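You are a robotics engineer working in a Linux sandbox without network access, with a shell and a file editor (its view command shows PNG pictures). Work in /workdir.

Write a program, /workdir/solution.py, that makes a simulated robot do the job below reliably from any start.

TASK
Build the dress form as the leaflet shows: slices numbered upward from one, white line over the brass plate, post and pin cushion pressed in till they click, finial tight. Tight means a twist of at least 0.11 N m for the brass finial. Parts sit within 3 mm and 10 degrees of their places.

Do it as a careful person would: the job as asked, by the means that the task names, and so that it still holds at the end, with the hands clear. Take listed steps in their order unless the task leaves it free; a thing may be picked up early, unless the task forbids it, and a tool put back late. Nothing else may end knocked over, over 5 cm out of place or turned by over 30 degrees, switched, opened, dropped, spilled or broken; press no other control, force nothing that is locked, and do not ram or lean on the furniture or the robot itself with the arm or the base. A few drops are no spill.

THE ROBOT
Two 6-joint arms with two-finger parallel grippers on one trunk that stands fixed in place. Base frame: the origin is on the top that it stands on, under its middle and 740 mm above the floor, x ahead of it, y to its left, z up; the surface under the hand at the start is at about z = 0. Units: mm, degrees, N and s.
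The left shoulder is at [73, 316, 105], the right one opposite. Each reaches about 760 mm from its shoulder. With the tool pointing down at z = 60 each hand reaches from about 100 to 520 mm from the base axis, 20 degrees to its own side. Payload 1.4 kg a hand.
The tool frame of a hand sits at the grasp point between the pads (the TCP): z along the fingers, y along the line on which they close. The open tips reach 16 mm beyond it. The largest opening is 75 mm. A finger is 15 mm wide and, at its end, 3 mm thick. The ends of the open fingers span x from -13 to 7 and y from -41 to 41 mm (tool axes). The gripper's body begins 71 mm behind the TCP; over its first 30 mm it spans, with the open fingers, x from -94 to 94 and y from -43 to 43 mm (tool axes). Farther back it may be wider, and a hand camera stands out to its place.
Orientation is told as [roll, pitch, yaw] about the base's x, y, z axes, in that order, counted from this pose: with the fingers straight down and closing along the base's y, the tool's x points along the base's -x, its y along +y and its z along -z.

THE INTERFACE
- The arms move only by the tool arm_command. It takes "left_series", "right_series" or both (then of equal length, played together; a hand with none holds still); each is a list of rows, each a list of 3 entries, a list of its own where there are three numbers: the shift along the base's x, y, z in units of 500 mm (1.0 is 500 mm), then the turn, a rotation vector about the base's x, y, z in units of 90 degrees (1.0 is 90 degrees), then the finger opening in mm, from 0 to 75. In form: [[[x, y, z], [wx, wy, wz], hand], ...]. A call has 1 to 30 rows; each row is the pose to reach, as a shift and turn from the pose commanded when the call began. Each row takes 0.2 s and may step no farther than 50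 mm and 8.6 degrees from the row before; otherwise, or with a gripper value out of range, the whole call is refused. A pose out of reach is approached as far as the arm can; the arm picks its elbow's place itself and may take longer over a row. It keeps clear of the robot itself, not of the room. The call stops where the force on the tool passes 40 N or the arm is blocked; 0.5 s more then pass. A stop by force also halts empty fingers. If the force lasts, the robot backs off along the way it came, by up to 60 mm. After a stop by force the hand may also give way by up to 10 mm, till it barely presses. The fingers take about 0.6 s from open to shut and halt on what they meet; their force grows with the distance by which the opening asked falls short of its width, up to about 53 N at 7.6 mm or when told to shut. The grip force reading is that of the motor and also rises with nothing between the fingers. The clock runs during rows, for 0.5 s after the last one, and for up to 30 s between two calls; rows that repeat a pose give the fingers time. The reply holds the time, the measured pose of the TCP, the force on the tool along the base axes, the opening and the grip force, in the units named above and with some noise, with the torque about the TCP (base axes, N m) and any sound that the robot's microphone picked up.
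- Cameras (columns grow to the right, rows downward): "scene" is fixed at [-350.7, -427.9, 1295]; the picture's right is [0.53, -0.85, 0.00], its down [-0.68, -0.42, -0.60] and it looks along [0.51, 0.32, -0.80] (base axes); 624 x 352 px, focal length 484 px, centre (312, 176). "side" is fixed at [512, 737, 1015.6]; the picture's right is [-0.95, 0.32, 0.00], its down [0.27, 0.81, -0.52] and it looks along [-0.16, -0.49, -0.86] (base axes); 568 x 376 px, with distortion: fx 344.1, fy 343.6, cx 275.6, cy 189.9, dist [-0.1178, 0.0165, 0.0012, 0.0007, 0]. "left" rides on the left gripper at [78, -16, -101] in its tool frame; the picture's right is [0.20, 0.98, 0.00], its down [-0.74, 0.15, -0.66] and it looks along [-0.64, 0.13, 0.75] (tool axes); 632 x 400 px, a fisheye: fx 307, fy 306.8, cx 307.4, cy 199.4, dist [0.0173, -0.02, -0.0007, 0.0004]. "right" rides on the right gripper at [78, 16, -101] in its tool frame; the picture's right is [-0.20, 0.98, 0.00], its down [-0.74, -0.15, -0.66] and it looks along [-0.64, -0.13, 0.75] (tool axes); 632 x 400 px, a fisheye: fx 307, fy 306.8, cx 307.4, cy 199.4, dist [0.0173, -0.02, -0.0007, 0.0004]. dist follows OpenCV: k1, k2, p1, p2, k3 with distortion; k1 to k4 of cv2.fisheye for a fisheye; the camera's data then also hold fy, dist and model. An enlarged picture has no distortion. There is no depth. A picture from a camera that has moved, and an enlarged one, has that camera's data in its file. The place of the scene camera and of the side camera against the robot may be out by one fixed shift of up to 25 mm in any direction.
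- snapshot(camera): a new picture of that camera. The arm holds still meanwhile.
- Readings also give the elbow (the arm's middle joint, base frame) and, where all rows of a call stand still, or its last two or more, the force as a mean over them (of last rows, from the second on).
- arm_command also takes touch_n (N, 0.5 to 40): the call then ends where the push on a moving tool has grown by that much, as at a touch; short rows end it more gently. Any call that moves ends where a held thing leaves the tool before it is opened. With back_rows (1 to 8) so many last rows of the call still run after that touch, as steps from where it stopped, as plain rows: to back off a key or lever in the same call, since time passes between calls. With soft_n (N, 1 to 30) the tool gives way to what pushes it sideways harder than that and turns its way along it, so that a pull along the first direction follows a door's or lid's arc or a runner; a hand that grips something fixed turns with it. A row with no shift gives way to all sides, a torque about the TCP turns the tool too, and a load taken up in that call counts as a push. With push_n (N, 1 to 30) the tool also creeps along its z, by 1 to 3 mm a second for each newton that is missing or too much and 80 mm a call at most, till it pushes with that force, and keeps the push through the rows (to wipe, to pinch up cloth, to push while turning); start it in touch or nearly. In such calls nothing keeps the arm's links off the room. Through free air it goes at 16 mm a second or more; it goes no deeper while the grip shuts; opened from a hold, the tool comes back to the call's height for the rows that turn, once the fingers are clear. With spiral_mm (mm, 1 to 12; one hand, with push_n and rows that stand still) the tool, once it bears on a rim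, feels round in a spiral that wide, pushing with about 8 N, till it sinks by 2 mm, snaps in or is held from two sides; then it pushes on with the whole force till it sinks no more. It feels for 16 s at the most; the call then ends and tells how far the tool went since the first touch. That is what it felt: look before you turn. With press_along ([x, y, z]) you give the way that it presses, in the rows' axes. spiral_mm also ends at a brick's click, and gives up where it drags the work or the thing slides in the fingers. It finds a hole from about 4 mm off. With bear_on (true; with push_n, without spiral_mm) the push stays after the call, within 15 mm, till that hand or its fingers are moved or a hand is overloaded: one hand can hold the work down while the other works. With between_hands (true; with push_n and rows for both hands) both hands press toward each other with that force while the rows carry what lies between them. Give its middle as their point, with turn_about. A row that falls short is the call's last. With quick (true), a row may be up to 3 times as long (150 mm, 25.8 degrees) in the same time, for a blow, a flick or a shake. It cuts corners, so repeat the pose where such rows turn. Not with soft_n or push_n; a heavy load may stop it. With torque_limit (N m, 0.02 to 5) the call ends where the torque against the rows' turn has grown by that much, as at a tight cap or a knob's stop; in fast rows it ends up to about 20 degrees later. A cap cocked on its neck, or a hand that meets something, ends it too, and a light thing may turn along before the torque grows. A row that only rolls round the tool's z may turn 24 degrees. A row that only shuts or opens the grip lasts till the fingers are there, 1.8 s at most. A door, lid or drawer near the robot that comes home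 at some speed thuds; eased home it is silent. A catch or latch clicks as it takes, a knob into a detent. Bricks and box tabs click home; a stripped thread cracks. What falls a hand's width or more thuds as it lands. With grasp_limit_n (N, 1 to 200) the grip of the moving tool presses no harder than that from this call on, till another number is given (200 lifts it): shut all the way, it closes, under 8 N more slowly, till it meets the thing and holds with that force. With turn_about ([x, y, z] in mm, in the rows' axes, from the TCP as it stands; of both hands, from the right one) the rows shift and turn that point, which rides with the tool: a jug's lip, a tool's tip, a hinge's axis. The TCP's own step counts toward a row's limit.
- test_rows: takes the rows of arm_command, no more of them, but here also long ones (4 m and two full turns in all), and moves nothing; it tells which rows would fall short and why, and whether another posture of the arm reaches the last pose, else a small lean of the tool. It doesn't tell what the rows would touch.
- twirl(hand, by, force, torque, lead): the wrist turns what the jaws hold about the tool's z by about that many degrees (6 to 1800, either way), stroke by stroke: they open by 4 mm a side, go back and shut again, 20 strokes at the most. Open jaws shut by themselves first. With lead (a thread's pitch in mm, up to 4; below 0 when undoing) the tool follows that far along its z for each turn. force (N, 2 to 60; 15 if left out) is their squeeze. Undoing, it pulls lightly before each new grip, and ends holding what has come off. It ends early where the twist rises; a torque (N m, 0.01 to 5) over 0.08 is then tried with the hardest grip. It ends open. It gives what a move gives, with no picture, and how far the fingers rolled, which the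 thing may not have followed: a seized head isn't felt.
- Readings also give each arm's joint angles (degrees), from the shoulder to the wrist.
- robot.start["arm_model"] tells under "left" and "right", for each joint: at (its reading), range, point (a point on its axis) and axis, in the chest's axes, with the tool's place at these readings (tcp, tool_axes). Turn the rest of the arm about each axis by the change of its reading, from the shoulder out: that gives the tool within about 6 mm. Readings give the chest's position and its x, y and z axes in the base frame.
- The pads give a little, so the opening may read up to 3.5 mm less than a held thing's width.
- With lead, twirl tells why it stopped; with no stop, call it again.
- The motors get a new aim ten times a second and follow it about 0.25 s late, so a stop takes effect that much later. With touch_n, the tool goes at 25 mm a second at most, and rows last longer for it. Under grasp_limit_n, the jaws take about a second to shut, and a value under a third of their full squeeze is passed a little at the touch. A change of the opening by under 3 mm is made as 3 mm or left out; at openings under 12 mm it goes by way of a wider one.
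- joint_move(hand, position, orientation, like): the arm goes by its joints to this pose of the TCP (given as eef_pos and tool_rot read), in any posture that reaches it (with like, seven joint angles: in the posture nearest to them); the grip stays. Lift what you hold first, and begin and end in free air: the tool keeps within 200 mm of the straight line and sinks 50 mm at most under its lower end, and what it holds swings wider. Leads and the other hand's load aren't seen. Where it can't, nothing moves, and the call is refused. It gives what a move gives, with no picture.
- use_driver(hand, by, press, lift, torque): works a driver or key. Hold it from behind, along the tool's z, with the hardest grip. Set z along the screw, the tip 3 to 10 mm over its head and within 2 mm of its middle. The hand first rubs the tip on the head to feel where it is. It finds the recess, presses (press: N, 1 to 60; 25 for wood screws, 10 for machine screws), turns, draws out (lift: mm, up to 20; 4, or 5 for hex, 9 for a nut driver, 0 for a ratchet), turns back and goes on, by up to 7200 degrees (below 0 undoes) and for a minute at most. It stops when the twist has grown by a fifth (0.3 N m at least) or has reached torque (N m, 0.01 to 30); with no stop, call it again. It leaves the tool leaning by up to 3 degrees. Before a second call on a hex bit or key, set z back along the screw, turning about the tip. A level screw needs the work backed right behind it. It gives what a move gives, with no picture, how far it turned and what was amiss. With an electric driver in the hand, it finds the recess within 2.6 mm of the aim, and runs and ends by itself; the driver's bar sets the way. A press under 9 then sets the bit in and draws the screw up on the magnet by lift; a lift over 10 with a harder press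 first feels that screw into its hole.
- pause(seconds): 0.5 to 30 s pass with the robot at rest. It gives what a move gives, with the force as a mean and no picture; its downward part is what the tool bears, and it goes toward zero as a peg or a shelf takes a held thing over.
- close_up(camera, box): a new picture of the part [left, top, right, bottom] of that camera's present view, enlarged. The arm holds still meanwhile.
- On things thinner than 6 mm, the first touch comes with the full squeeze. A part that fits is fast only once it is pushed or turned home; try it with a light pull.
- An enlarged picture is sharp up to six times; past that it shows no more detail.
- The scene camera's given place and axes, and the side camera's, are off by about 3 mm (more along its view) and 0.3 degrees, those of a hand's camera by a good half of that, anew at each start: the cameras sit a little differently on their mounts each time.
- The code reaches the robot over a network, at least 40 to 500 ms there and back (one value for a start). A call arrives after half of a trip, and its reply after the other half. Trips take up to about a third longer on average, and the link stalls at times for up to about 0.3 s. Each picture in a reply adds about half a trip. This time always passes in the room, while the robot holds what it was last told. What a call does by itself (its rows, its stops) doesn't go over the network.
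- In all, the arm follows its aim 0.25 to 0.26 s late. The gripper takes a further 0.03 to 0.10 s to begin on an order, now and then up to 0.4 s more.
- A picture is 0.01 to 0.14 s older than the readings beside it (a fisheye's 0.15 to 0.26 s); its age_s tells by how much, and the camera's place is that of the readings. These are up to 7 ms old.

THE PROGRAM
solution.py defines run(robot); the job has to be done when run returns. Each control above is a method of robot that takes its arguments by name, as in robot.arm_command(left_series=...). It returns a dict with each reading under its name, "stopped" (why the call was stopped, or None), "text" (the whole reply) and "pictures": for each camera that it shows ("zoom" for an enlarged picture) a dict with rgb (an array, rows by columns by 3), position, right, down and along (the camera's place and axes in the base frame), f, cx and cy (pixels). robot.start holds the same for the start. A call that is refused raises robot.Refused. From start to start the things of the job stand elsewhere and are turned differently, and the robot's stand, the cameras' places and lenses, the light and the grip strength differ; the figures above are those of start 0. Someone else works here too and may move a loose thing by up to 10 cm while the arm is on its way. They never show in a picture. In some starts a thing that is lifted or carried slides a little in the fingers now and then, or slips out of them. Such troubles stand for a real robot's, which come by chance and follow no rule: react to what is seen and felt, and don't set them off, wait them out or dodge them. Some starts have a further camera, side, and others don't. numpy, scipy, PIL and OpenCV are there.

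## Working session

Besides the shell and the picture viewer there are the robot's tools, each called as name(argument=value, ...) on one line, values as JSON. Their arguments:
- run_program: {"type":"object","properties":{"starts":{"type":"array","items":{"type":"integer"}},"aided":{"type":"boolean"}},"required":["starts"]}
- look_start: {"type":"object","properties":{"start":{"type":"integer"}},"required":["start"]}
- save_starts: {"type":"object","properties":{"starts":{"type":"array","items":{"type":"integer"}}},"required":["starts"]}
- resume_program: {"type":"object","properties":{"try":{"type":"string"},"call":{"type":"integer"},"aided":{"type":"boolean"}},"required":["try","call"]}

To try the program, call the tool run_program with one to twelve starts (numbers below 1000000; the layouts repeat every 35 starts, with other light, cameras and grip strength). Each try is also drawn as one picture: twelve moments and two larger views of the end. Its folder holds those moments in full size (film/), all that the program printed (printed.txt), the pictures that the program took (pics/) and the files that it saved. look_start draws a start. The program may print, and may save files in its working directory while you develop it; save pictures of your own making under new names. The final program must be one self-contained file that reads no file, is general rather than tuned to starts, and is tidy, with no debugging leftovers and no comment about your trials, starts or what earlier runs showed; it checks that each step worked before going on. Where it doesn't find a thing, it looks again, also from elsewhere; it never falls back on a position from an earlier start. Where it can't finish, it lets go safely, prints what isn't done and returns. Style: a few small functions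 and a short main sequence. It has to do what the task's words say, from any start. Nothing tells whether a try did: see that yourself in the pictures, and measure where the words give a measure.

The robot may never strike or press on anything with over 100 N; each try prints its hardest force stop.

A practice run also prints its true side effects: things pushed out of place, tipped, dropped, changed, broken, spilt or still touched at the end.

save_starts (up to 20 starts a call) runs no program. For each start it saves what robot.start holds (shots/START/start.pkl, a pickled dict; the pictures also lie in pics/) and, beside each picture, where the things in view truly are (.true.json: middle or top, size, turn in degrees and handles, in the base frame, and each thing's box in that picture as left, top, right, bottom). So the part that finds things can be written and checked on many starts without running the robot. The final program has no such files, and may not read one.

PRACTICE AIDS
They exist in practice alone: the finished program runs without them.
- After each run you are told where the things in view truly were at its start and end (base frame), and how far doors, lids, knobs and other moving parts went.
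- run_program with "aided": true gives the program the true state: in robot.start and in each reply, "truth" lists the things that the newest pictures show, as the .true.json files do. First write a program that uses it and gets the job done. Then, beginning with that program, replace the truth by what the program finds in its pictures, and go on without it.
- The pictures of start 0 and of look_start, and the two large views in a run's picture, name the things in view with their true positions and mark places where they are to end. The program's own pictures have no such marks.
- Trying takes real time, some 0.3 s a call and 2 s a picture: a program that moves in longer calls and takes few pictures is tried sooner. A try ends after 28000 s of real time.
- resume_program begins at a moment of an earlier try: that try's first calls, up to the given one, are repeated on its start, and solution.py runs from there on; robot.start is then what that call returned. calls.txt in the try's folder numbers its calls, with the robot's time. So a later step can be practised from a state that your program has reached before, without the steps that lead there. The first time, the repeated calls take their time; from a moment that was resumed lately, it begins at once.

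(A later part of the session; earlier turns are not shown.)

```bash
cd /workdir && sed -n 295,367p src/i_handle.py; sed -n 1,205p src/j_job.py
```

```text
        total = dislike[near[best]] + costs[way] + np.minimum(after, 30)
        total += grasp_costs(bench.room(arm, part, alone=True), part, ends @ choices[way], choices[way])
        plans.append((total.min(), arm, choices[way[total.argmin()]], ends[total.argmin()]))
    cost, arm, grasp, pose = min(plans, key=lambda plan: plan[0], default=[np.inf] * 4)
    if np.isinf(cost):
        return haul(bench, part)
    trace("restage", arm, part=part.name, to=pose[:3, 3], cost=cost, lean=[lean(part.pose), lean(pose)], tilt=[180 - lean(part.pose @ grasp), 180 - lean(pose @ grasp)])
    take(bench, arm, part, grasp)
    put(bench, arm, pose)
    part.tried.pop()


def hooks(part, radial):
    """Poses of the shut fingertips in the hole of an upright part, and their costs."""
    azimuth, tilt, spin = np.array(list(itertools.product(radial + np.arange(-90, 91, 10), range(30, 63, 4), (-55, -30, 0, 30, 55)))).T[..., None]
    hands = tool(apply(part.pose, UP * part.height) - 3 * UP, azimuth, tilt, spin) @ frame(at=(-7, 0, -16))
    return hands, (tilt / 10 + np.abs(spin) / 40).ravel()


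def nips(part, radial):
    """Pinches that reach far, as the hand is rolled to keep its camera off the table, and their costs."""
    hands, costs, bottom = [], [], np.array([*part.middle[:2], part.points[:, 2].min()])
    for azimuth, tilt, roll in itertools.product(radial + np.arange(-60, 61, 5), range(40, 67, 2), range(-30, 31, 6)):
        point = bottom + UP * (8 + part.solid[:, 0].max() * abs(np.sin(np.radians(roll))))
        hands.append(turned(pinch(point, azimuth, tilt, 7), roll * toward(azimuth), point))
        costs.append(tilt / 20 + (roll / 10) ** 2)
    return np.array(hands), np.array(costs)


def haul_plans(bench, arm, part, hooked):
    """Ways to bring a part into the open, dragged by its hole or carried just over the table: cost, arm, grasp and shift."""
    (hands, costs), room = (hooks if hooked else nips)(part, heading(part.middle - arm.foot)), bench.room(arm, part, alone=True)
    choices = inv(part.pose) @ hands
    gap, lift = (0, 0) if hooked else (np.median(width(part, choices)) + 5, 15)
    margin = room.margin([hands, hover(hands, 20), hover(hands)], gap, -0.6).min(0)
    costs += 8 / margin + 2 * strain(arm, hands, 2) + worn(part, choices)
    shifts = np.concatenate([length * toward(np.arange(0.0, 360, 10)) for length in (40, 70, 100, 140)])
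    track = part.points + shifts[:, None, None] * np.linspace(0, 1, 12)[:, None, None]
    floor, around = bench.footing().at(track), Ground.distances(bench.things(part).heights > 0).at(track).min(2)
    gains = np.abs(norm(part.middle + shifts - arm.foot) - 380) / 15 + 40 / (5 + around[:, -1]) + np.ptp(floor[:, -1], axis=1) / 4
    passable = (np.diff(floor.mean(2)).max(1) < 0.3 + lift) & (around.min(1) >= np.minimum(around[:, 0], 6))
    shifts[:, 2], plans = np.minimum(floor[:, -1].max(1) - floor[:, 0].max(1), lift), []
    for i in sorted(np.flatnonzero(margin > 0), key=lambda i: costs[i])[:40]:
        astray = hooked * np.abs(wrap(heading(-shifts) - heading(hands[i, :3, 2]))) / 90
        for k in sorted(np.flatnonzero(passable & (astray < 1)), key=lambda k: gains[k] + 3 * astray[k] ** 2)[:6]:
            way = shifted(hands[i], np.outer(np.linspace(0.2, 1, 7), shifts[k]))
            if room.margin([*shifted(way, lift * UP), way[-1], hover(way[-1])], gap, -0.9).min() > 0:
                plans.append((costs[i] + gains[k] + 3 * astray[k] ** 2, arm, choices[i], shifts[k]))
    return plans


def haul(bench, part):
    """Brings a part that cannot be grasped well as it lies to a better place."""
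    hooked = lean(part.pose) < 45 and part not in (bench.cushion, bench.finial)
    plans = [plan for arm in bench.arms for plan in haul_plans(bench, arm, part, hooked)]
    if not plans:
        part.miss()
        raise Failed(f"no way to grasp the {part.name}")
    cost, arm, grasp, shift = min(plans, key=lambda plan: plan[0])
    trace("restage", arm, part=part.name + " dragged", to=shift, cost=cost, tilt=lean(part.pose @ grasp @ np.diag([1, -1, -1, 1])), askew=100 * (part.pose @ grasp)[2, 1])
    gap, lift = (0, -6) if hooked else (width(part, grasp) + 6, 18)
    hand = reach_for(bench, arm, part, grasp, gap)
    arm.settle(shifted(hand, 12 * UP), within=1)
    arm.line(hand, step=4, rest=1)
    arm.grip(0, 15)
    trace("hooked", arm, off=(arm.pose - hand)[:3, 3])
    for by in (lift * UP + 8 * unit(shift) * (not hooked), shift + lift * UP, shift + 2 * UP):
        arm.line(shifted(hand, by), step=5, rest=1)
    trace("dragged", arm, off=(arm.pose - hand)[:3, 3])
    arm.grip(gap)
    arm.follow([shifted(hand, shift + 15 * UP), hover(shifted(hand, shift))], rest=1)
    part.lose(part.middle + shift * 0.7)
    seek(bench, part)


# ---------------------------------------------------------------- the job

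def watch(bench, arm, point, anew=False):
    """Brings the other arm's camera to where it sees a point from beside the working hand; anew asks for another side."""
    other = bench.other(arm)
    before = unit((other.pose @ other.mount())[:3, 3] - point)

    def dislike(sights, distances):
        hidden = 2 * (1 - np.abs(sights @ arm.pose[:3, 1])) * (arm.load is not bench.post)
        return distances / 120 + hidden + 3 * np.abs(sights[:, 2] - 0.35) + anew * 12 * (sights @ before) ** 8

    viewpoint(bench, other, around(point, 20), dislike)


def set_right(picture, guess, step):
    """Shifts a picture's pose till it shows a model where that is guessed to be. Tells if it shows it at all."""
    seen = locate(guess, tries=4, step=step)
    trace("side", guess.pictures[0], part=guess.model.name, pose=seen.pose, score=seen.score, was=guess.pose)
    if seen.score > 0.45:
        picture.pose = shifted(picture.pose, -guess.gone(seen.pose)[:3])
    return seen.score > 0.45


def side_view(bench, arm, point, aim):
    """The other arm's picture of a point, set right by the target and the load; none if it does not show the load."""
    picture = bench.other(arm).close_up(point + 12 * UP, 55)
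    eye = picture.eye
    if set_right(picture, aim([picture.without(arm.hulls, 3)], (6, 6, 6)), 2.0):
        bench.discord = picture.eye - eye
    if not set_right(picture, Guess(arm.load, arm.pose @ arm.held, [picture.without(arm.hulls, 3)], (3, 3, 3, 0.3, 0.3, 0.3)), 1.5):
        if arm.load is not bench.post:
            return []
        check_held(arm, picture.without(arm.hulls, 3))
    return [picture.without(arm.hulls, 2)]


def measure_pair(bench, arm, target, point, own):
    """Measures the load and what it goes on, near a point, in the same pictures."""
    part, hand, was = arm.load, arm.pose, bench.base.pose @ target.seat

    def aim(pictures, spread):
        load = [apply(hand @ arm.held, part.solid)]
        return Guess(target, found, [picture.without(load, 2) for picture in pictures], (*spread, 0.1, 0.1, 0.3), frame(at=point))

    found = was
    found = locate(aim([own], (4, 4, 1.5))).pose
    pictures = [own, *side_view(bench, arm, point, aim)]
    if part is bench.post:
        watch(bench, arm, point, anew=True)
        pictures += side_view(bench, arm, point, aim)
    if len(pictures) > 1:
        found = locate(aim(pictures, (3, 3, 3))).pose
    guesses = [held_guess(arm, pictures), aim(pictures, (4, 4, 1.5 * len(pictures)))]
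    (pose, found), met = fit_together(guesses, [guess.pose for guess in guesses], [0.01, 3, 3][:len(pictures)], 2.5 + 2 * (part is bench.post))
    trace("align", pictures[-3 + (len(pictures) > 2)] if len(pictures) > 2 else own, part=part.name, pose=pose, score=share(met[0]), was=hand @ arm.held, target=(target.name, found, share(met[1])), **({"side": pictures[-1]} if len(pictures) > 1 else {}))
    if min(map(share, met)) < 0.3:
        raise Failed(f"the {part.name} and the {target.name} are not seen as they should be")
    if target is bench.base:
        pose, found = shifted(np.array([pose, found]), UP * (was - found)[2, 3] * (part is bench.post))
    arm.held = inv(hand) @ pose
    bench.set_base(flat((found @ inv(target.seat))[:3, 3], heading(found[:3, 0])))


def align(bench, arm, target, place):
    """Holds the load at a place in the base's frame, as the cameras see it against the target."""
    for _ in range(6):
        was, held, point = bench.base.pose, arm.held, apply(bench.base.pose, place[:3, 3]) - 10 * UP
        arm.settle(was @ place @ inv(held), within=0.6)
        own = arm.close_up(arm.pose[:3, 3] if arm.load is bench.post else point, 50)
        check_held(arm, own)
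        if apart(held, arm.held)[0] < 5:
            measure_pair(bench, arm, target, point, own)
        error = inv(bench.base.pose @ place) @ arm.pose @ arm.held
        trace("error", arm, error=error[:3, 3], turn=rotvec(error))
        if norm(error[:3, 3] * [1, 1, 0.5]) < 1.5 and norm(rotvec(error)) < 1.5 and apart(was, bench.base.pose)[0] < 1:
            return
    if norm(error[:2, 3]) > 2.5 or norm(rotvec(error)) > 2.5:
        raise Failed(f"the {arm.load.name} cannot be held steady over its place")


def sink(arm, start, depth, steer=False):
    """Lowers the hand in small steps till it is so deep under a pose or gets no further. Tells if it got there."""
    lead, most = 0.0, 8 if steer else 12
    while (left := arm.pose[2, 3] - start[2, 3] + depth) > 1 and lead < most:
        was, by = arm.pose, min(3.5, left + 0.5)
        stopped = arm.line(shifted(arm.goal, 0.7 * steer * ((start - was) @ arm.held)[:3, 3] * [1, 1, 0] - by * UP))
        lead = most if stopped else max(0.0, lead + by + (arm.pose - was)[2, 3])
        trace("sink", arm, depth=(start - arm.pose)[2, 3], lead=lead, off=(arm.pose - start)[:2, 3], turn=rotvec(arm.pose @ inv(start)))
    return lead < most


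def wiggle(arm, axis):
    """Circles and twists the hand a little about an upright axis, with the push that is on it."""
    hand = arm.goal
    arm.follow([shifted(turned(hand, UP * 2.5 * np.sin(np.radians(a / 2)), axis), 3 * toward(a)) for a in range(0, 720, 45)] + [hand])
    trace("wiggle", arm)


def ease(arm, by):
    """Takes the push off the hand after it has been sunk onto something."""
    arm.line(shifted(arm.goal, by * UP))
    arm.reckon()


def depth_of(arm, entry):
    return (entry - arm.pose)[2, 3]


def press_home(arm):
    """Presses down ever harder till it clicks."""
    arm.aim = origin = arm.joints
    for force in range(6, 37, 5):
        if arm.clicked or arm.press(origin, force):
            break
        trace("press", arm, force=force)
    arm.press(arm.joints, 1)
    arm.reckon()
    return arm.clicked


def look_at_base(bench, arm):
    base, hiding = bench.base, [part.points for part in bench.parts if part.mounted]
    picture = arm.close_up(base.pose[:3, 3], 65).without(hiding)
    fit = locate_widely(Guess(base, base.pose, [picture], (6, 6, 1.5, 0.2, 0.2, 3)), np.outer(range(-24, 25, 6), UP), (12, 12, 0.8, 0.2, 0.2, 3))
    trace("base", picture, part="base", pose=fit.pose, score=fit.score, was=base.pose)
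    if fit.score < 0.4:
        base.lose()
        raise Failed("the base is not where it was")
    bench.set_base(fit.pose)


def check_base(bench):
    """Measures where the base stands, from the side of its brass plate; seeks it if it is not there."""
    with contextlib.suppress(Failed):
        if bench.base.pose is not None:
            pose = bench.base.pose
            arm, wished = free_arm(bench, pose[:3, 3]), unit(UP - pose[:3, 0])
            viewpoint(bench, arm, around(pose[:3, 3], 40), lambda sights, distances: distances / 200 + 2 * norm(sights - wished))
            look_at_base(bench, arm)
    seek(bench, bench.base)
    bench.set_base(bench.base.pose)


def clear_way(bench):
    """Moves aside the parts that the turning base would hit or the finished form would shut in."""
    for part in bench.parts:
        for _ in range(3):
            seek(bench, part)
            distance, early = norm((part.points - bench.base.pose[:3, 3])[:, :2]).min(), part in (bench.cushion, bench.post)
            if distance > SWEEP and (early or distance > 250 or any(len(picks(bench, arm, part, True)[0]) for arm in bench.arms)):
                break
            restage(bench, part, grasps(part), preference(part, grasps(part), 15), True)


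def turn_base(bench):
    """Turns the base so that the arm can hold slices by their narrow way at the top of the post."""
    arm, base = bench.builder, bench.base
    by = wrap(heading(base.pose[:3, 3] - arm.foot) - heading(base.pose[:3, 1]), 180)
    if abs(by) < 20:
        return
    by -= 8 * np.sign(by)
    choices = np.array([pinch(UP * base.waist, azimuth, tilt, base.depth) for azimuth in range(0, 360, 90) for tilt in (0, 10, 20)])
    room = bench.room(arm, base, alone=True)
    sweep = np.array([turned(base.pose, UP * angle, base.pose[:3, 3]) @ choices for angle in np.linspace(0, by, 8)])
    cost = np.where(room.margin(np.concatenate([sweep, hover(sweep)]), 50) > 0, 0, np.inf).max(0) + strain(arm, sweep.reshape(-1, 4, 4)).reshape(8, -1).max(0)
    grasp = choices[cost.argmin()]
    arm.grip(50)
    bench.move(arm, hover(base.pose @ grasp))
    look_at_base(bench, arm)
    arm.settle(hover(base.pose @ grasp, 25))
    arm.line(base.pose @ grasp, step=6, rest=1)
    arm.grip(0, 40)
    hand = arm.pose
    arm.play(arm.joints_for(np.array([turned(hand, UP * angle, base.pose[:3, 3]) for angle in np.linspace(0, by, 20)])), rest=1)
    moved = arm.pose @ inv(hand) @ base.pose
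    bench.set_base(flat([*moved[:2, 3], base.pose[2, 3]], heading(moved[:3, 0])))
    arm.grip(50)
    arm.line(hover(arm.pose), rest=1)
    look_at_base(bench, arm)


def places_for(part, height):
    """A part's poses over its seat that are all the same to it, in the base's frame."""
    turns = [0] if part.number else range(0, 360, 90 if part.name == "post" else 15)
    return np.array([frame(at=UP * (height - part.seat[2, 3])) @ part.seat @ flat((0, 0, 0), turn) for turn in turns])


def entry_height(bench, part):
    """Height of a part's bottom, in the base's frame, as it comes to what it goes on."""
    return {bench.cushion: 11.5, bench.post: SOCKET}.get(part, POST)


def placing_costs(bench, room, part, choices):
    """For each grasp and each of the part's equal places: how awkward it is to bring the part there."""
    places = bench.base.pose @ places_for(part, entry_height(bench, part))
    hands = places[None] @ choices[:, None]
    costs = sum(strain(room.arm, shifted(hands, UP * up).reshape(-1, 4, 4)) for up in (18, -12)).reshape(hands.shape[:2])
    costs += np.abs(wrap(heading(-hands[..., :3, 0]) - heading(places[0, :3, 3] - room.arm.foot))) / 90
    costs += 9 * (part is bench.cushion) * (hands[..., 2, 2] > -0.87)
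    for i in range(len(choices)):
        for k in np.argsort(costs[i])[:4]:
            if costs[i, k] < 9 and room.margin([shifted(hands[i, k], UP * up) for up in (18, 4 if by_hole(part, choices[i]) else -8)], opening(part, choices[i])).min() >= 4:
                costs[i, np.arange(len(places)) != k] = np.inf
```

```bash
cd /workdir && cat src/f_things.py src/h_ufind.py src/h_view.py
```

```text
# ---------------------------------------------------------------- the kit
# A part's origin is on its axis, in its bottom face; a slice's x runs along its white line.
# The base's origin is on the socket's axis, on top of the plate; the brass plate lies toward its -x.

SECTIONS = [(23, 27, 40), (25, 29, 42), (25, 29, 42), (24.5, 26.5, 39.5), (23, 22, 35), (21, 19, 30), (22, 19, 30.5),
            (25, 21, 33), (32, 22, 36), (30, 23, 38), (23, 23, 41), (17.5, 19, 42), (15.5, 16.5, 26)]
SLICE, HOLE, PLATE, SOCKET, POST, SHOULDER_AT, BOARD = 13.0, 5.27, 10.0, 23.0, 258.0, 243.2, 8.0
PIN, BOARD_SIZE, LEAFLET, SWEEP = np.array([0.0, -56.0, 0.0]), np.array([300.0, 290.0]), 420, 94
NUMERALS = [  # the print on the labels, 16 x 16 dots each
    "00c001c007c007c001c001c001c001c001c001c001c001c001c001c001c000c0",
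    "03c007e00ff00e700e700e70007000e001e001c00380078007000ff00ff00ff0",
    "038007e00fe00e700e7000f001e001e000e000700e700e700ef00fe007e00000",
    "01e003e003e003e007e007e006e006e00ee00ee00ef00ff00ff000e000e00060",
    "07e00fe00fe00e000e800fe00ff00e70007000700e700e700ef00fe007e00000",
    "07001f801fc039c039c038003f803f803fc039c039c039c039c01f9c1f9c0000",
    "0ff00ff00ff000f000e000e001c001c003c00380038003800780070007000700",
    "038007e00ff00e700e700ff007e007e00ff00e700e700e700ff007e007e00000",
    "06001f803fc039c039c039c039c03fc01fc00dc001c039c039c03f9c1f9c0000",
    "0c701cfc7dfc7dde1dce1dce1dce1dce1dce1dce1dce1dce1dde1dfc1cfc0000",
    "06180e383ef83ef80e380e380e380e380e380e380e380e380e380e380e380618",
    "1c783cfc7dfe7dce1dce1dce1c0e1c1c1c3c1c381c701ce01ce01dfe1dfe19fe"]


@dataclass(eq=False)
class Thing:
    name: str
    shape: np.ndarray                 # edge samples
    solid: np.ndarray                 # points on its surface
    waist: float = 0.0                # the height at which it is pinched
    depth: float = 0.0                # how far the fingertips may reach below that
    seat: np.ndarray = None           # its place in the base's frame
    discs: list = field(default_factory=list)
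    number: int = 0
    rests: tuple = (0,)               # the angles at which its axis can lean on a level floor
    tint: tuple = None                # its brightness, redness and yellowness against the boards
    pose: np.ndarray = None
    mounted: bool = False
    former: np.ndarray = None         # while its pose is unknown: its last one, which the arms still avoid
    hints: list = field(default_factory=list)      # and where it may be: chance, place and how far from it
    tried: list = field(default_factory=list)      # the grasps by which it has been taken
    missed: list = field(default_factory=list)     # the places where it turned out not to be

    def lose(self, *places):
        self.hints = [(0.3, place * [1, 1, 0], 150) for place in (*places, self.middle)]
        self.former, self.pose = self.last_pose, None

    def miss(self):
        self.missed.append(self.middle)
        self.lose()

    @property
    def last_pose(self):
        return self.former if self.pose is None else self.pose

    @property
    def height(self):
        return self.solid[:, 2].max()

    @property
    def points(self):
        return apply(self.last_pose, self.solid)

    @property
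    def middle(self):
        return apply(self.last_pose, UP * self.height / 2)

    @property
    def radius(self):
        return norm(self.solid - UP * self.height / 2).max()


def skin(outlines):
    return np.concatenate([outline[::3] for outline in outlines])


def label_of(number):
    """Middle and half size of a slice's label."""
    return np.array([0, -(SECTIONS[number][2] + 6) / 2, SLICE]), 7.57 if number == 12 else 9.07


def hole_and_line(front):
    line = edge([(front, 2.13, SLICE), (7.35, 2.13, SLICE), (7.35, -2.13, SLICE), (front, -2.13, SLICE)], bright=1)
    return np.concatenate([patch((-HOLE, HOLE), (-HOLE, HOLE), SLICE, -1), line])


def any_slice():
    """What all slices have in common."""
    sides = [edge([(9 * side, -20 - 4 * side, SLICE), (9 * side, -20 + 4 * side, SLICE)], bright=1, step=1) for side in (-1, 1)]
    return Thing("slice", np.concatenate([hole_and_line(20), *sides]), skin([oval(z, 23, 23, 36) for z in (0, SLICE)]))


def body_slice(number):
    outlines = [oval(z, *SECTIONS[k], power=2.3) for z, k in ((0, number - 1), (SLICE, number))]
    (_, y, _), half = label_of(number)
    below = edge([(x * HOLE, y * HOLE, 0) for x, y in ((1, 1), (1, -1), (-1, -1), (-1, 1), (1, 1))], -UP, step=1.5)
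    marks = [hole_and_line(SECTIONS[number][0] - 0.5), patch((-half, half), (y - half, y + half), SLICE, 1), below]
    return Thing(f"slice {number}", np.concatenate([loft(outlines), *marks]), skin(outlines), 7, 6.2,
                 flat(UP * (SOCKET + 39 + SLICE * (number - 1)), 180), number=number)


def turned_part(name, profile, waist, depth, seat, hole=True, **more):
    outlines = [oval(z, radius) for radius, z in profile]
    bore = [rim(oval(profile[-1][1] - 0.8, 7.5), UP, UP, -1), rim(oval(0.8, 7.5), -UP, -UP)] if hole else []
    return Thing(name, np.concatenate([loft(outlines), *bore]), skin(outlines[::1 + len(outlines) // 8]),
                 waist, depth, frame(at=seat), **more)


def dome(radius, z, height):
    return [(radius * np.cos(a), z + height * np.sin(a)) for a in np.radians(np.arange(5, 90, 5))]


def square_loft(profile):
    """The edges of a square column whose half width and height follow a profile."""
    rows, turns = [], rot(np.arange(4)[:, None] * UP * 90)
    faces = [-UP, *(unit(np.array([z - y, 0, a - b])) for (a, y), (b, z) in zip(profile, profile[1:])), UP]
    for turn, next_turn in zip(turns, np.roll(turns, -1, 0)):
        for (a, y), (b, z), face in zip(profile, profile[1:], faces[1:]):
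            rows.append(edge([turn @ (a, a, y), turn @ (b, b, z)], turn @ face, next_turn @ face, step=1.0))
        for (a, z), below, above in zip(profile, faces, faces[1:]):
            rows.append(edge([turn @ (a, -a, z), turn @ (a, a, z)], turn @ below, turn @ above, step=1.0))
    return np.concatenate(rows)


def square_post():
    tip = loft([oval(z, radius) for radius, z in ((2.8, SHOULDER_AT + 4), (2.8, POST - 1.6), (1.8, POST))])
    bar = square_loft([(3.7, 0), (5, 1.3), (5, SHOULDER_AT), (3.1, SHOULDER_AT + 2.9)])
    near_an_end = np.abs(bar[:, 2] - SHOULDER_AT / 2) > SHOULDER_AT / 2 - 14
    shape = [bar[near_an_end | (bar[:, 2] % 6 < 1)], tip[tip[:, 2] > SHOULDER_AT + 4]]
    solid = np.concatenate([filled(box((-5, 5), (-5, 5), (0, SHOULDER_AT)), 11), [UP * POST]])
    return Thing("post", np.concatenate(shape), solid, 125, seat=frame(), rests=(90,))


def base_plate():
    corners = [(35, 55), (-35, 55), (-35, -55), (35, -55)]
    outline = np.concatenate([(x, y, 0) + 25 * toward(90 * k + np.arange(0.0, 91, 15)) for k, (x, y) in enumerate(corners)])
    pin = loft([oval(z, radius)[::3] + PIN for radius, z in ((3.9, 0), (3.9, 10.5), (2.9, 11.5))])
    shape = [square_loft([(15.9, 0), (15.9, SOCKET)]), patch((-5.1, 5.1), (-5.1, 5.1), SOCKET, -1, 0.8),
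             patch((-50.7, -32.6), (-27.9, 27.9), 0.3, 1), pin]
    return Thing("base", np.concatenate(shape), outline, 15, 10, frame())


def tray():
    """A board on which parts lie."""
    corners = box(*np.outer(BOARD_SIZE, [-0.5, 0.5]), (0, BOARD))
    ring = corners[[0, 1, 1, 0, 0], [0, 0, 1, 1, 0]]
    shape = [edge([a[k], b[k]], unit(np.cross(b[k] - a[k], UP)), face, step=6) for a, b in zip(ring, ring[1:]) for k, face in enumerate((-UP, UP))]
    return Thing("board", np.concatenate(shape), corners.reshape(-1, 3))


def kit():
    """The loose things, in the leaflet's order."""
    top = SOCKET + 39 + 12 * SLICE
    cushion = turned_part("pin cushion", [(18, 0), (18, 12.4), *dome(18.4, 15, 13.4)[:13]], 8, 7, PIN, hole=False,
                          discs=[(16, 19.7)], rests=(0, 90), tint=(-0.15, 0.5, -0.28))
    seams = [rim(oval(z, radius), oval(0, 1), oval(0, 1)) for z, radius in ((12.4, 17.5), (16, 18.4))]
    cushion.shape = np.concatenate([cushion.shape, *seams])
    return [cushion,
            square_post(),
            turned_part("collar", [(15, 0.6), (15, 8.2), (14.2, 9)], 5, 4.2, UP * SOCKET, rests=(0, 90), tint=(0.05, 0, 0.47)),
            turned_part("stem", [(13, 0), (15, 4), (15, 12), (14, 16), (11.5, 19), (22, 25), (22, 30)], 27.5, 9, UP * (SOCKET + 9),
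                        discs=[(25, 21.9), (12, 14.7), (4, 14.7)], rests=(0, 72, 180), tint=(-0.25, 0.05, -0.06)),
            *map(body_slice, range(1, 13)),
            turned_part("neck", [(14, 0.8), (14, 17), (13, 18)], 10, 8, UP * top, rests=(0, 90), tint=(0.27, -0.17, -0.14)),
            turned_part("neck ring", [(16, 0.8), (16, 6.5), (14.5, 8)], 4.5, 3.7, UP * (top + 18),
                        rests=(0, 90), tint=(-0.13, 0.05, -0.07)),
            turned_part("finial", [(12, 0), (12, 17.2), *dome(12.4, 17.2, 12.5)], 11, 7, UP * (top + 26), hole=False,
                        rests=(0, 90), tint=(0.05, 0.02, 0.57))]


MARKS = any_slice()


# ---------------------------------------------------------------- finding the kit

def isolation(image, radius, but):
    """How much each cell differs from those at a radius from it, in all but so many of twelve directions."""
    centre = cv2.GaussianBlur(image, None, radius / 5 / Ground.CELL)
    around = np.rint(toward(np.arange(0.0, 360, 30))[:, :2] * radius / Ground.CELL).astype(int)
    return np.nan_to_num(np.sort([norm(centre - np.roll(centre, offset, (0, 1))) for offset in around], 0)[but])


def grounded(part, pose, floor):
    """A pose raised or lowered till the part touches the floor."""
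    points = apply(pose, part.solid)
    return shifted(pose, UP * np.max(floor.at(points) - points[:, 2]))


def postures(part, middle, floor, rest, yaws):
    """Ways in which a part may rest with its middle over a point; on a step in the floor it may also lean."""
    around = toward(np.arange(0.0, 360, 15))
    uphill = floor.at(middle + np.array([0.5, 1])[:, None, None] * part.radius * around).sum(0) @ around
    leans = np.arange(0, np.degrees(np.arctan2(BOARD, 0.6 * part.radius)), 8) if norm(uphill) > 1 else [0]
    turns = [rot(angle * unit(np.cross(uphill, UP))) @ rot(UP * yaw) @ rot([0, rest, 0]) for angle in leans for yaw in yaws]
    poses = [grounded(part, frame(turn, middle) @ frame(at=-UP * part.height / 2), floor) for turn in turns]
    return poses + [shifted(pose, -BOARD * UP) for pose in poses[:len(yaws)] if len(leans) > 1]


def print_match(part, pose, pictures):
    """How well a slice's number matches what the pictures show in the place of its label."""
    middle, half = label_of(part.number)
    dots = np.pad(np.unpackbits(np.frombuffer(bytes.fromhex(NUMERALS[part.number - 1]), np.uint8)).reshape(16, 16), 1)
    grid = middle + np.pad(np.moveaxis(np.indices((24, 24)), 0, -1) - 11.5, ((0, 0), (0, 0), (0, 1))) * half / 10
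    matches = []
    for picture in pictures:
        grain = norm(apply(pose, middle) - picture.eye) / picture.focal[0]
        seen = picture.colours(picture.project(apply(pose, grid))).mean(2)
        ink = cv2.GaussianBlur(dots.astype(np.float32), None, 0.3 + 0.7 * grain)
        matches.append(cv2.matchTemplate(seen, -ink, cv2.TM_CCOEFF_NORMED).max())
    return float(np.mean(matches))


def unlike(bench, part, tone):
    """How far a tone is from a part's own; about 1 is usual."""
    return norm((tone - bench.wood - part.tint) / (np.array([0.22, 0.12, 0.17]) + 0.15 * np.abs(part.tint)))


def merit(bench, part, fit, pictures):
    """How plainly a fit shows that very part, by its edges and its blank underside, its number or its colour."""
    if part.number and lean(fit.pose) > 90:
        face = apply(fit.pose, np.multiply.outer([0.5, 0.65, 0.8], part.solid * [1, 1, 0]).reshape(-1, 3))
        shades = [picture.colours(picture.project(face), picture.smoothed(1))[:, 2].std() for picture in pictures]
        return fit.score - 2 * max(0, min(shades) - 0.1)
    if part.number:
        return fit.score + print_match(part, fit.pose, pictures) - 0.75
    if part.tint is None:
        return fit.score
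    points = apply(fit.pose, 0.8 * part.solid + 0.1 * part.height * UP)
    tone = np.median([tones(picture.colours(picture.project(points), picture.smoothed(1))) for picture in pictures], (0, 1))
    return fit.score - 0.15 * max(0, unlike(bench, part, tone) - 1.2) - 0.06 * (45 < lean(fit.pose) < 135)


class Search:
    """Looks for things around a point, in pictures taken from several sides."""

    ENOUGH = 0.42

    def __init__(self, bench, pictures, centre, reach):
        hiding = [bench.sheet] + [part.points for part in bench.parts if part.mounted]
        self.bench, self.pictures = bench, [picture.without(hiding) for picture in pictures]
        self.found = {part: 1.0 for part in bench.parts if part.pose is not None}
        (top, bottom), (left, right) = Ground.cells(centre + np.outer([-1, 1], [reach, reach, 0]))
        area = Ground().surface[max(top, 40):min(bottom, 430), left:right]
        self.places, self.open = [area + height * UP for height in (12, 20, 29)], bench.stand().at(area) < 1
        self.barred = bench.stand().grown(7)
        self.layers = [overhead(self.pictures, places) for places in self.places]
        self.brightness = [np.nan_to_num(layer[..., 0], nan=bench.wood[0]) for layer in self.layers]

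    def fit(self, thing, poses, spread, count=4):
        """The best fit of a thing near any of some poses: its merit, the thing and its pose."""
        middles = [flat(apply(pose, UP * thing.height / 2), heading(pose[:3, 2])) for pose in poses]
        views = best_views(self.pictures, middles[0][:3, 3], count)
        if len(views) < 2:
            return -1.0, thing, poses[0]
        guesses = [Guess(thing, pose, views, spread, middle) for pose, middle in zip(poses, middles)]
        fit = locate(*guesses, tries=2 + len(poses) // 12, step=1.5)
        return merit(self.bench, thing, fit, views), thing, fit.pose

    def pattern(self, images, pattern, turns, count):
        return pattern_places(images, self.places, pattern, turns, count, self.open)

    def taken(self, point):
        """Tells if what shows at a point is a fixed thing, the brass plate or a part that is known."""
        base = self.bench.base.pose
        if self.barred.at(point) > 0 or base is not None and inside(apply(inv(base), point), (-60, -24), (-37, 37)):
            return True
        return any(norm((part.points - point)[:, :2]).min() < 6 or norm((part.middle - point)[:2]) < 0.55 * part.radius
                   for part in self.found if part.radius < 60)

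    def accept(self, fits):
        """Gives things their poses, the plainest first and one to a place."""
        for value, thing, pose in sorted(fits, key=lambda fit: -fit[0]):
            middle = apply(pose, UP * thing.height / 2)
            if value > 0.2 and thing not in self.found and (thing.radius > 60 or not self.taken(middle)):
                if value > self.ENOUGH + 0.04 * sum(norm(middle - place) < 15 for place in thing.missed):
                    thing.pose, self.found[thing] = pose, value
                else:
                    thing.hints.append((value, middle * [1, 1, 0], min(thing.radius + 45, 150)))

    def base(self):
        brass = self.pattern([self.layers[0][..., 2]], [(1, (-9, 9), (-28, 28)), (-1, (-18, 18), (-37, 37))], range(0, 180, 4), 4)
        poses = [pose @ flat((0, 0, PLATE - pose[2, 3]), turn) @ flat((42, 0, 0)) for pose in brass for turn in (0, 180)]
        return [self.fit(self.bench.base, [pose], (3, 3, 1, 0.2, 0.2, 3), 6) for pose in poses]

    def post(self):
        post, floor, fits = self.bench.post, self.bench.footing(), []
        for places, image in zip(self.places, self.brightness):
            bar = [(1, (-125, 125), (-4, 4)), (-1, (-125, 125), (-14, 14))]
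            for middle in pattern_places([ndimage.white_tophat(image, 9).clip(0, 0.2)], [places], bar, range(0, 180, 2), 2, self.open):
                poses = [middle @ frame(rot(UP * turn) @ rot([0, 90, 0]), -5 * UP) @ frame(at=-UP * 126) for turn in (0, 180)]
                fits += [self.fit(post, [pose], (5, 2.5, 1.5, 1, 1, 1), 6) for pose in poses]
        return fits

    def slices(self, parts):
        marks = [(-1, (-5, 5), (-5, 5)), (0.7, (7, 18), (-2.5, 2.5)), (0.7, (-8, 8), (-25, -12)), (-0.4, (-16, 16), (-12, 14))]
        images = [(image - ndimage.median_filter(image, 15)).clip(-0.2, 0.2) for image in self.brightness[:2]]
        floor, fits = self.bench.footing(), []
        for pose in self.pattern(images, marks, range(0, 360, 10), 22):
            value, _, pose = self.fit(MARKS, postures(MARKS, pose[:3, 3], floor, 0, [heading(pose[:3, 0])]), (3, 3, 3, 3, 3, 5))
            if value > 0.25:
                views = best_views(self.pictures, pose[:3, 3], 3)
                for part in sorted(parts, key=lambda part: -print_match(part, pose, views))[:3]:
                    fits.append(self.fit(part, [pose], (1, 1, 1.5, 3, 3, 3)))
        return fits

    def spots(self):
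        """Places where something stands out from the floor, with its tone there; the plainest first."""
        spots = []
        for places, layer in zip(self.places, self.layers):
            strength = np.maximum(isolation(layer, 11, 1), isolation(layer, 28, 1)) * self.open
            peaks = (strength == ndimage.maximum_filter(strength, 13)) & (strength > 0.15)
            spots += zip(strength[peaks], places[peaks], cv2.medianBlur(cv2.medianBlur(layer, 5), 5)[peaks])
        return [spot[1:] for spot in sorted(spots, key=lambda spot: -spot[0])]

    def anywhere(self, part, spots, rests):
        """Fits of a part, resting in any of some ways, at the spots that may be it."""
        floor, tried, fits = self.bench.footing(), [], []
        for point, tone in spots:
            fresh = not self.taken(point) and all(norm(point - other) > 10 for other in tried)
            if len(tried) < 20 and fresh and (part.number or unlike(self.bench, part, tone * [0, 1, 1] + (self.bench.wood + part.tint) * [1, 0, 0]) < 1.8):
                tried.append(point)
                for rest in rests:
                    yaws = range(0, 360, 15) if part.number or rest % 180 else [0]
                    fits.append(self.fit(part, postures(part, point, floor, rest, yaws), (7, 7, 1, 3, 3, 4 if len(yaws) > 1 else 0.1), 3))
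        return fits

    def take_stock(self):
        """Finds what it can of the things whose poses are unknown."""
        parts = [part for part in self.bench.parts if part.pose is None]
        if self.bench.base.pose is None:
            self.accept(self.base())
        if self.bench.post in parts:
            self.accept(self.post())
        if any(part.number for part in parts):
            self.accept(self.slices([part for part in parts if part.number]))
        spots = self.spots()
        self.accept([fit for part in parts if part.tint for fit in self.anywhere(part, spots, [0])])
        for part in parts:
            if self.found.get(part, 0) < self.ENOUGH + 0.1 and (part.number and part not in self.found or len(part.rests) > 1):
                known = [(self.found.pop(part), part, part.pose)] if part in self.found else []
                self.accept(known + self.anywhere(part, spots, part.rests[1:] or [0, 180][:1 + bool(part.tried)]))


# ---------------------------------------------------------------- looking

def viewpoint(bench, arm, points, dislike):
    """Brings an arm's camera to where it sees some points; dislike rates the way from their middle to the eye."""
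    point, body = np.mean(points, 0), bench.other(arm).points
    ways = np.array(list(itertools.product(range(0, 360, 12), range(-10, 51, 10), (170, 220, 280, 350, 430), (22, 38, 52))), float)
    ahead = arm.mount()[:3, 3] + ways[:, 2:3] * rot(-ways[:, 3:] * [0, 1, 0])[..., 2]
    poses = frame(rot(ways[:, :1] * UP) @ rot(-ways[:, 1:2] * [0, 1, 0]) @ DOWN, point) @ frame(at=-ahead)
    poses = np.concatenate([arm.pose[None], poses[np.isfinite(arm.joints_for(poses)[:, 0])]])
    cameras = poses @ arm.mount()
    sights, distances = unit(cameras[:, :3, 3] - point), norm(cameras[:, :3, 3] - point)
    lines = point + (cameras[:, None, :3, 3] - point) * np.linspace(0.1, 1, 30)[:, None]
    hidden = (bench.stand().at(lines) > lines[..., 2] + 8).any(1) | (unit(body[norm(body - point) > 60][::3] - point) @ sights.T > np.cos(0.2)).any(0)
    unseen = 1 - arm.fisheye.shows(arm.fisheye.pixels(apply(inv(cameras), np.array(points)))).mean(1)
    costs = dislike(sights, distances) + 5 * hidden + 10 * unseen + strain(arm, poses) + 0.6 * (np.arange(len(poses)) > 0)
    room = Room(arm, Ground(bench.footing().heights + 45), bench.things().with_points(body, 25))
    for best in np.array_split(np.argsort(costs), 10):
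        best = best[room.margin(poses[best], 75.0) >= 14]
        if len(best):
            arm.grip(75) if arm.gap < 75 else None
            return bench.move(arm, poses[best[0]]) if best[0] else None
    raise Failed(f"no place for the {arm.name} camera")


def around(point, radius):
    """A point and six others beside, over and under it."""
    return point + radius * np.concatenate([np.zeros((1, 3)), np.eye(3), -np.eye(3)])


def free_arm(bench, point):
    """The arm nearest to a point, with the other one out of its way."""
    arm = bench.nearest(point)
    bench.park(bench.other(arm))
    return arm


def look_around(bench, point, reach):
    """Searches the table around a point in enlarged pictures from four sides."""
    arm, pictures = free_arm(bench, point), []

    def dislike(sights, distances):
        alike = sum(np.exp(-norm(sights - unit(picture.eye - point)) / 0.3) for picture in pictures)
        return np.abs(distances - 330) / 100 + 4 * (1 - sights[:, 2]) + 5 * alike

    for _ in range(4):
        viewpoint(bench, arm, around(point, reach / 2) * [1, 1, 0], dislike)
        pictures.append(arm.close_up(point + 10 * UP, reach))
        pictures[-1].play = 2.0
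        trace("around", pictures[-1], part="base", at=point)
    search = Search(bench, pictures, point, reach)
    known = set(search.found)
    search.take_stock()
    trace("found", point.round(), **{part.name: (round(value, 2), part.middle.round()) for part, value in search.found.items() if part not in known})


def seek(bench, thing):
    """Finds a thing whose pose is unknown: where it may be, and else all over the table."""
    start, visited = thing.hints[0][1] if thing.hints else bench.centre, []
    tiles = [bench.centre + (x, y, 0) for x in (-230, -30, 170) for y in range(-500, 501, 200)]
    thing.hints += [(0.27 - norm(tile - start) / 20000, tile, 150) for tile in tiles]
    while thing.pose is None and thing.hints and len(visited) < 40:
        _, point, reach = thing.hints.pop(np.argmax([hint[0] for hint in thing.hints]))
        if all(norm(point - other) > reach / 3 or far > reach for other, far in visited):
            visited.append((point, reach))
            look_around(bench, point, reach)
    if thing.pose is None:
        raise Missing(f"the {thing.name} is nowhere to be seen")
    thing.hints = []


def examine_post(bench):
    """Measures the lying post by its two ends; where it lies high, it has two rests under it."""
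    post = bench.post
    arm, ends = free_arm(bench, post.middle), apply(post.pose, np.outer([5, POST - 5], UP))
    viewpoint(bench, arm, np.concatenate([around(end, 25) for end in ends]), lambda sights, distances: distances / 200 + 4 * (1 - sights[:, 2]))
    pictures, middle = [arm.close_up(end, 50) for end in ends], flat(post.middle, heading(post.pose[:3, 2]))
    both_ways = [turned(post.pose, UP * turn, apply(post.pose, UP * SHOULDER_AT / 2)) for turn in (0, 180)]
    fits = [locate(Guess(post, pose, pictures, (12, 3, 3, 1, 1, 1), middle)) for pose in both_ways]
    tip = Thing("tip", post.shape[post.shape[:, 2] > SHOULDER_AT + 3], post.solid)
    scores = [locate(Guess(tip, fit.pose, pictures, (1, 1, 1, 0.1, 0.1, 0.1), frame(at=apply(fit.pose, UP * POST)))).score for fit in fits]
    fit = fits[np.argmax(scores)]
    trace("ends", pictures[0], part="post", pose=fit.pose, score=fit.score, was=post.pose, side=pictures[1])
    trace("tip", np.round(np.multiply(scores, 100)))
    if fit.score < 0.42 or np.ptp(scores) < 0.1:
        post.miss()
        raise Failed("the post is not where it was")
    post.pose = fit.pose
    for place in apply(post.pose, np.outer([50, 208], UP)):
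        if place[2] - bench.floor.at(place) > 12:
            rest = box((-7, 7), (-14, 14), (-6, -5)).reshape(-1, 3)
            bench.fixed = bench.fixed.with_solid(apply(flat(place, heading(post.pose[:3, 2])), rest))


def tour(bench, views, middle=None):
    """Pictures from those views that have room and, if its middle is known, are over the work."""
    pictures = []
    for arm in bench.arms:
        for pose in view_poses(arm, views):
            if bench.room(arm, alone=True).margin(pose, arm.gap) > 0 and (middle is None or abs(pose[1, 3] - middle) < 520):
                bench.move(arm, pose)
                pictures.append(arm.snapshot())
        bench.park(arm)
    return pictures


def survey(bench):
    """Calibrates the arms, maps the table and finds the kit."""
    pictures = bench.pictures = bench.pictures + tour(bench, INNER_VIEWS + bench.rng.normal(0, 3 * bool(bench.pictures), (1, 6)))
    points = calibrate(bench.arms, pictures)
    leaflet = points[(points[:, 2] > 50) & (points[:, 0] > 480)]
    pictures += tour(bench, OUTER_VIEWS, np.median(leaflet[:, 1]) if len(leaflet) else 0)
    map_table(bench, pictures, calibrate(bench.arms, pictures))
    search = Search(bench, pictures, bench.centre, 560)
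    search.take_stock()
    trace("stock", np.median(leaflet[:, 1]), **{thing.name: (round(value, 2), thing.middle.round(), round(lean(thing.pose))) for thing, value in search.found.items()})
    lying = [apply(part.pose, np.zeros(3)) for part in search.found if part.number and lean(part.pose) < 4]
    if len(lying) > 6:
        residue = np.array(lying) - bench.floor.at(np.array(lying))[:, None] * UP
        trace("residue", residue[:, 2].round(1))
        level(bench, pictures, residue[np.abs(residue[:, 2] - np.median(residue[:, 2])) < 4])
```

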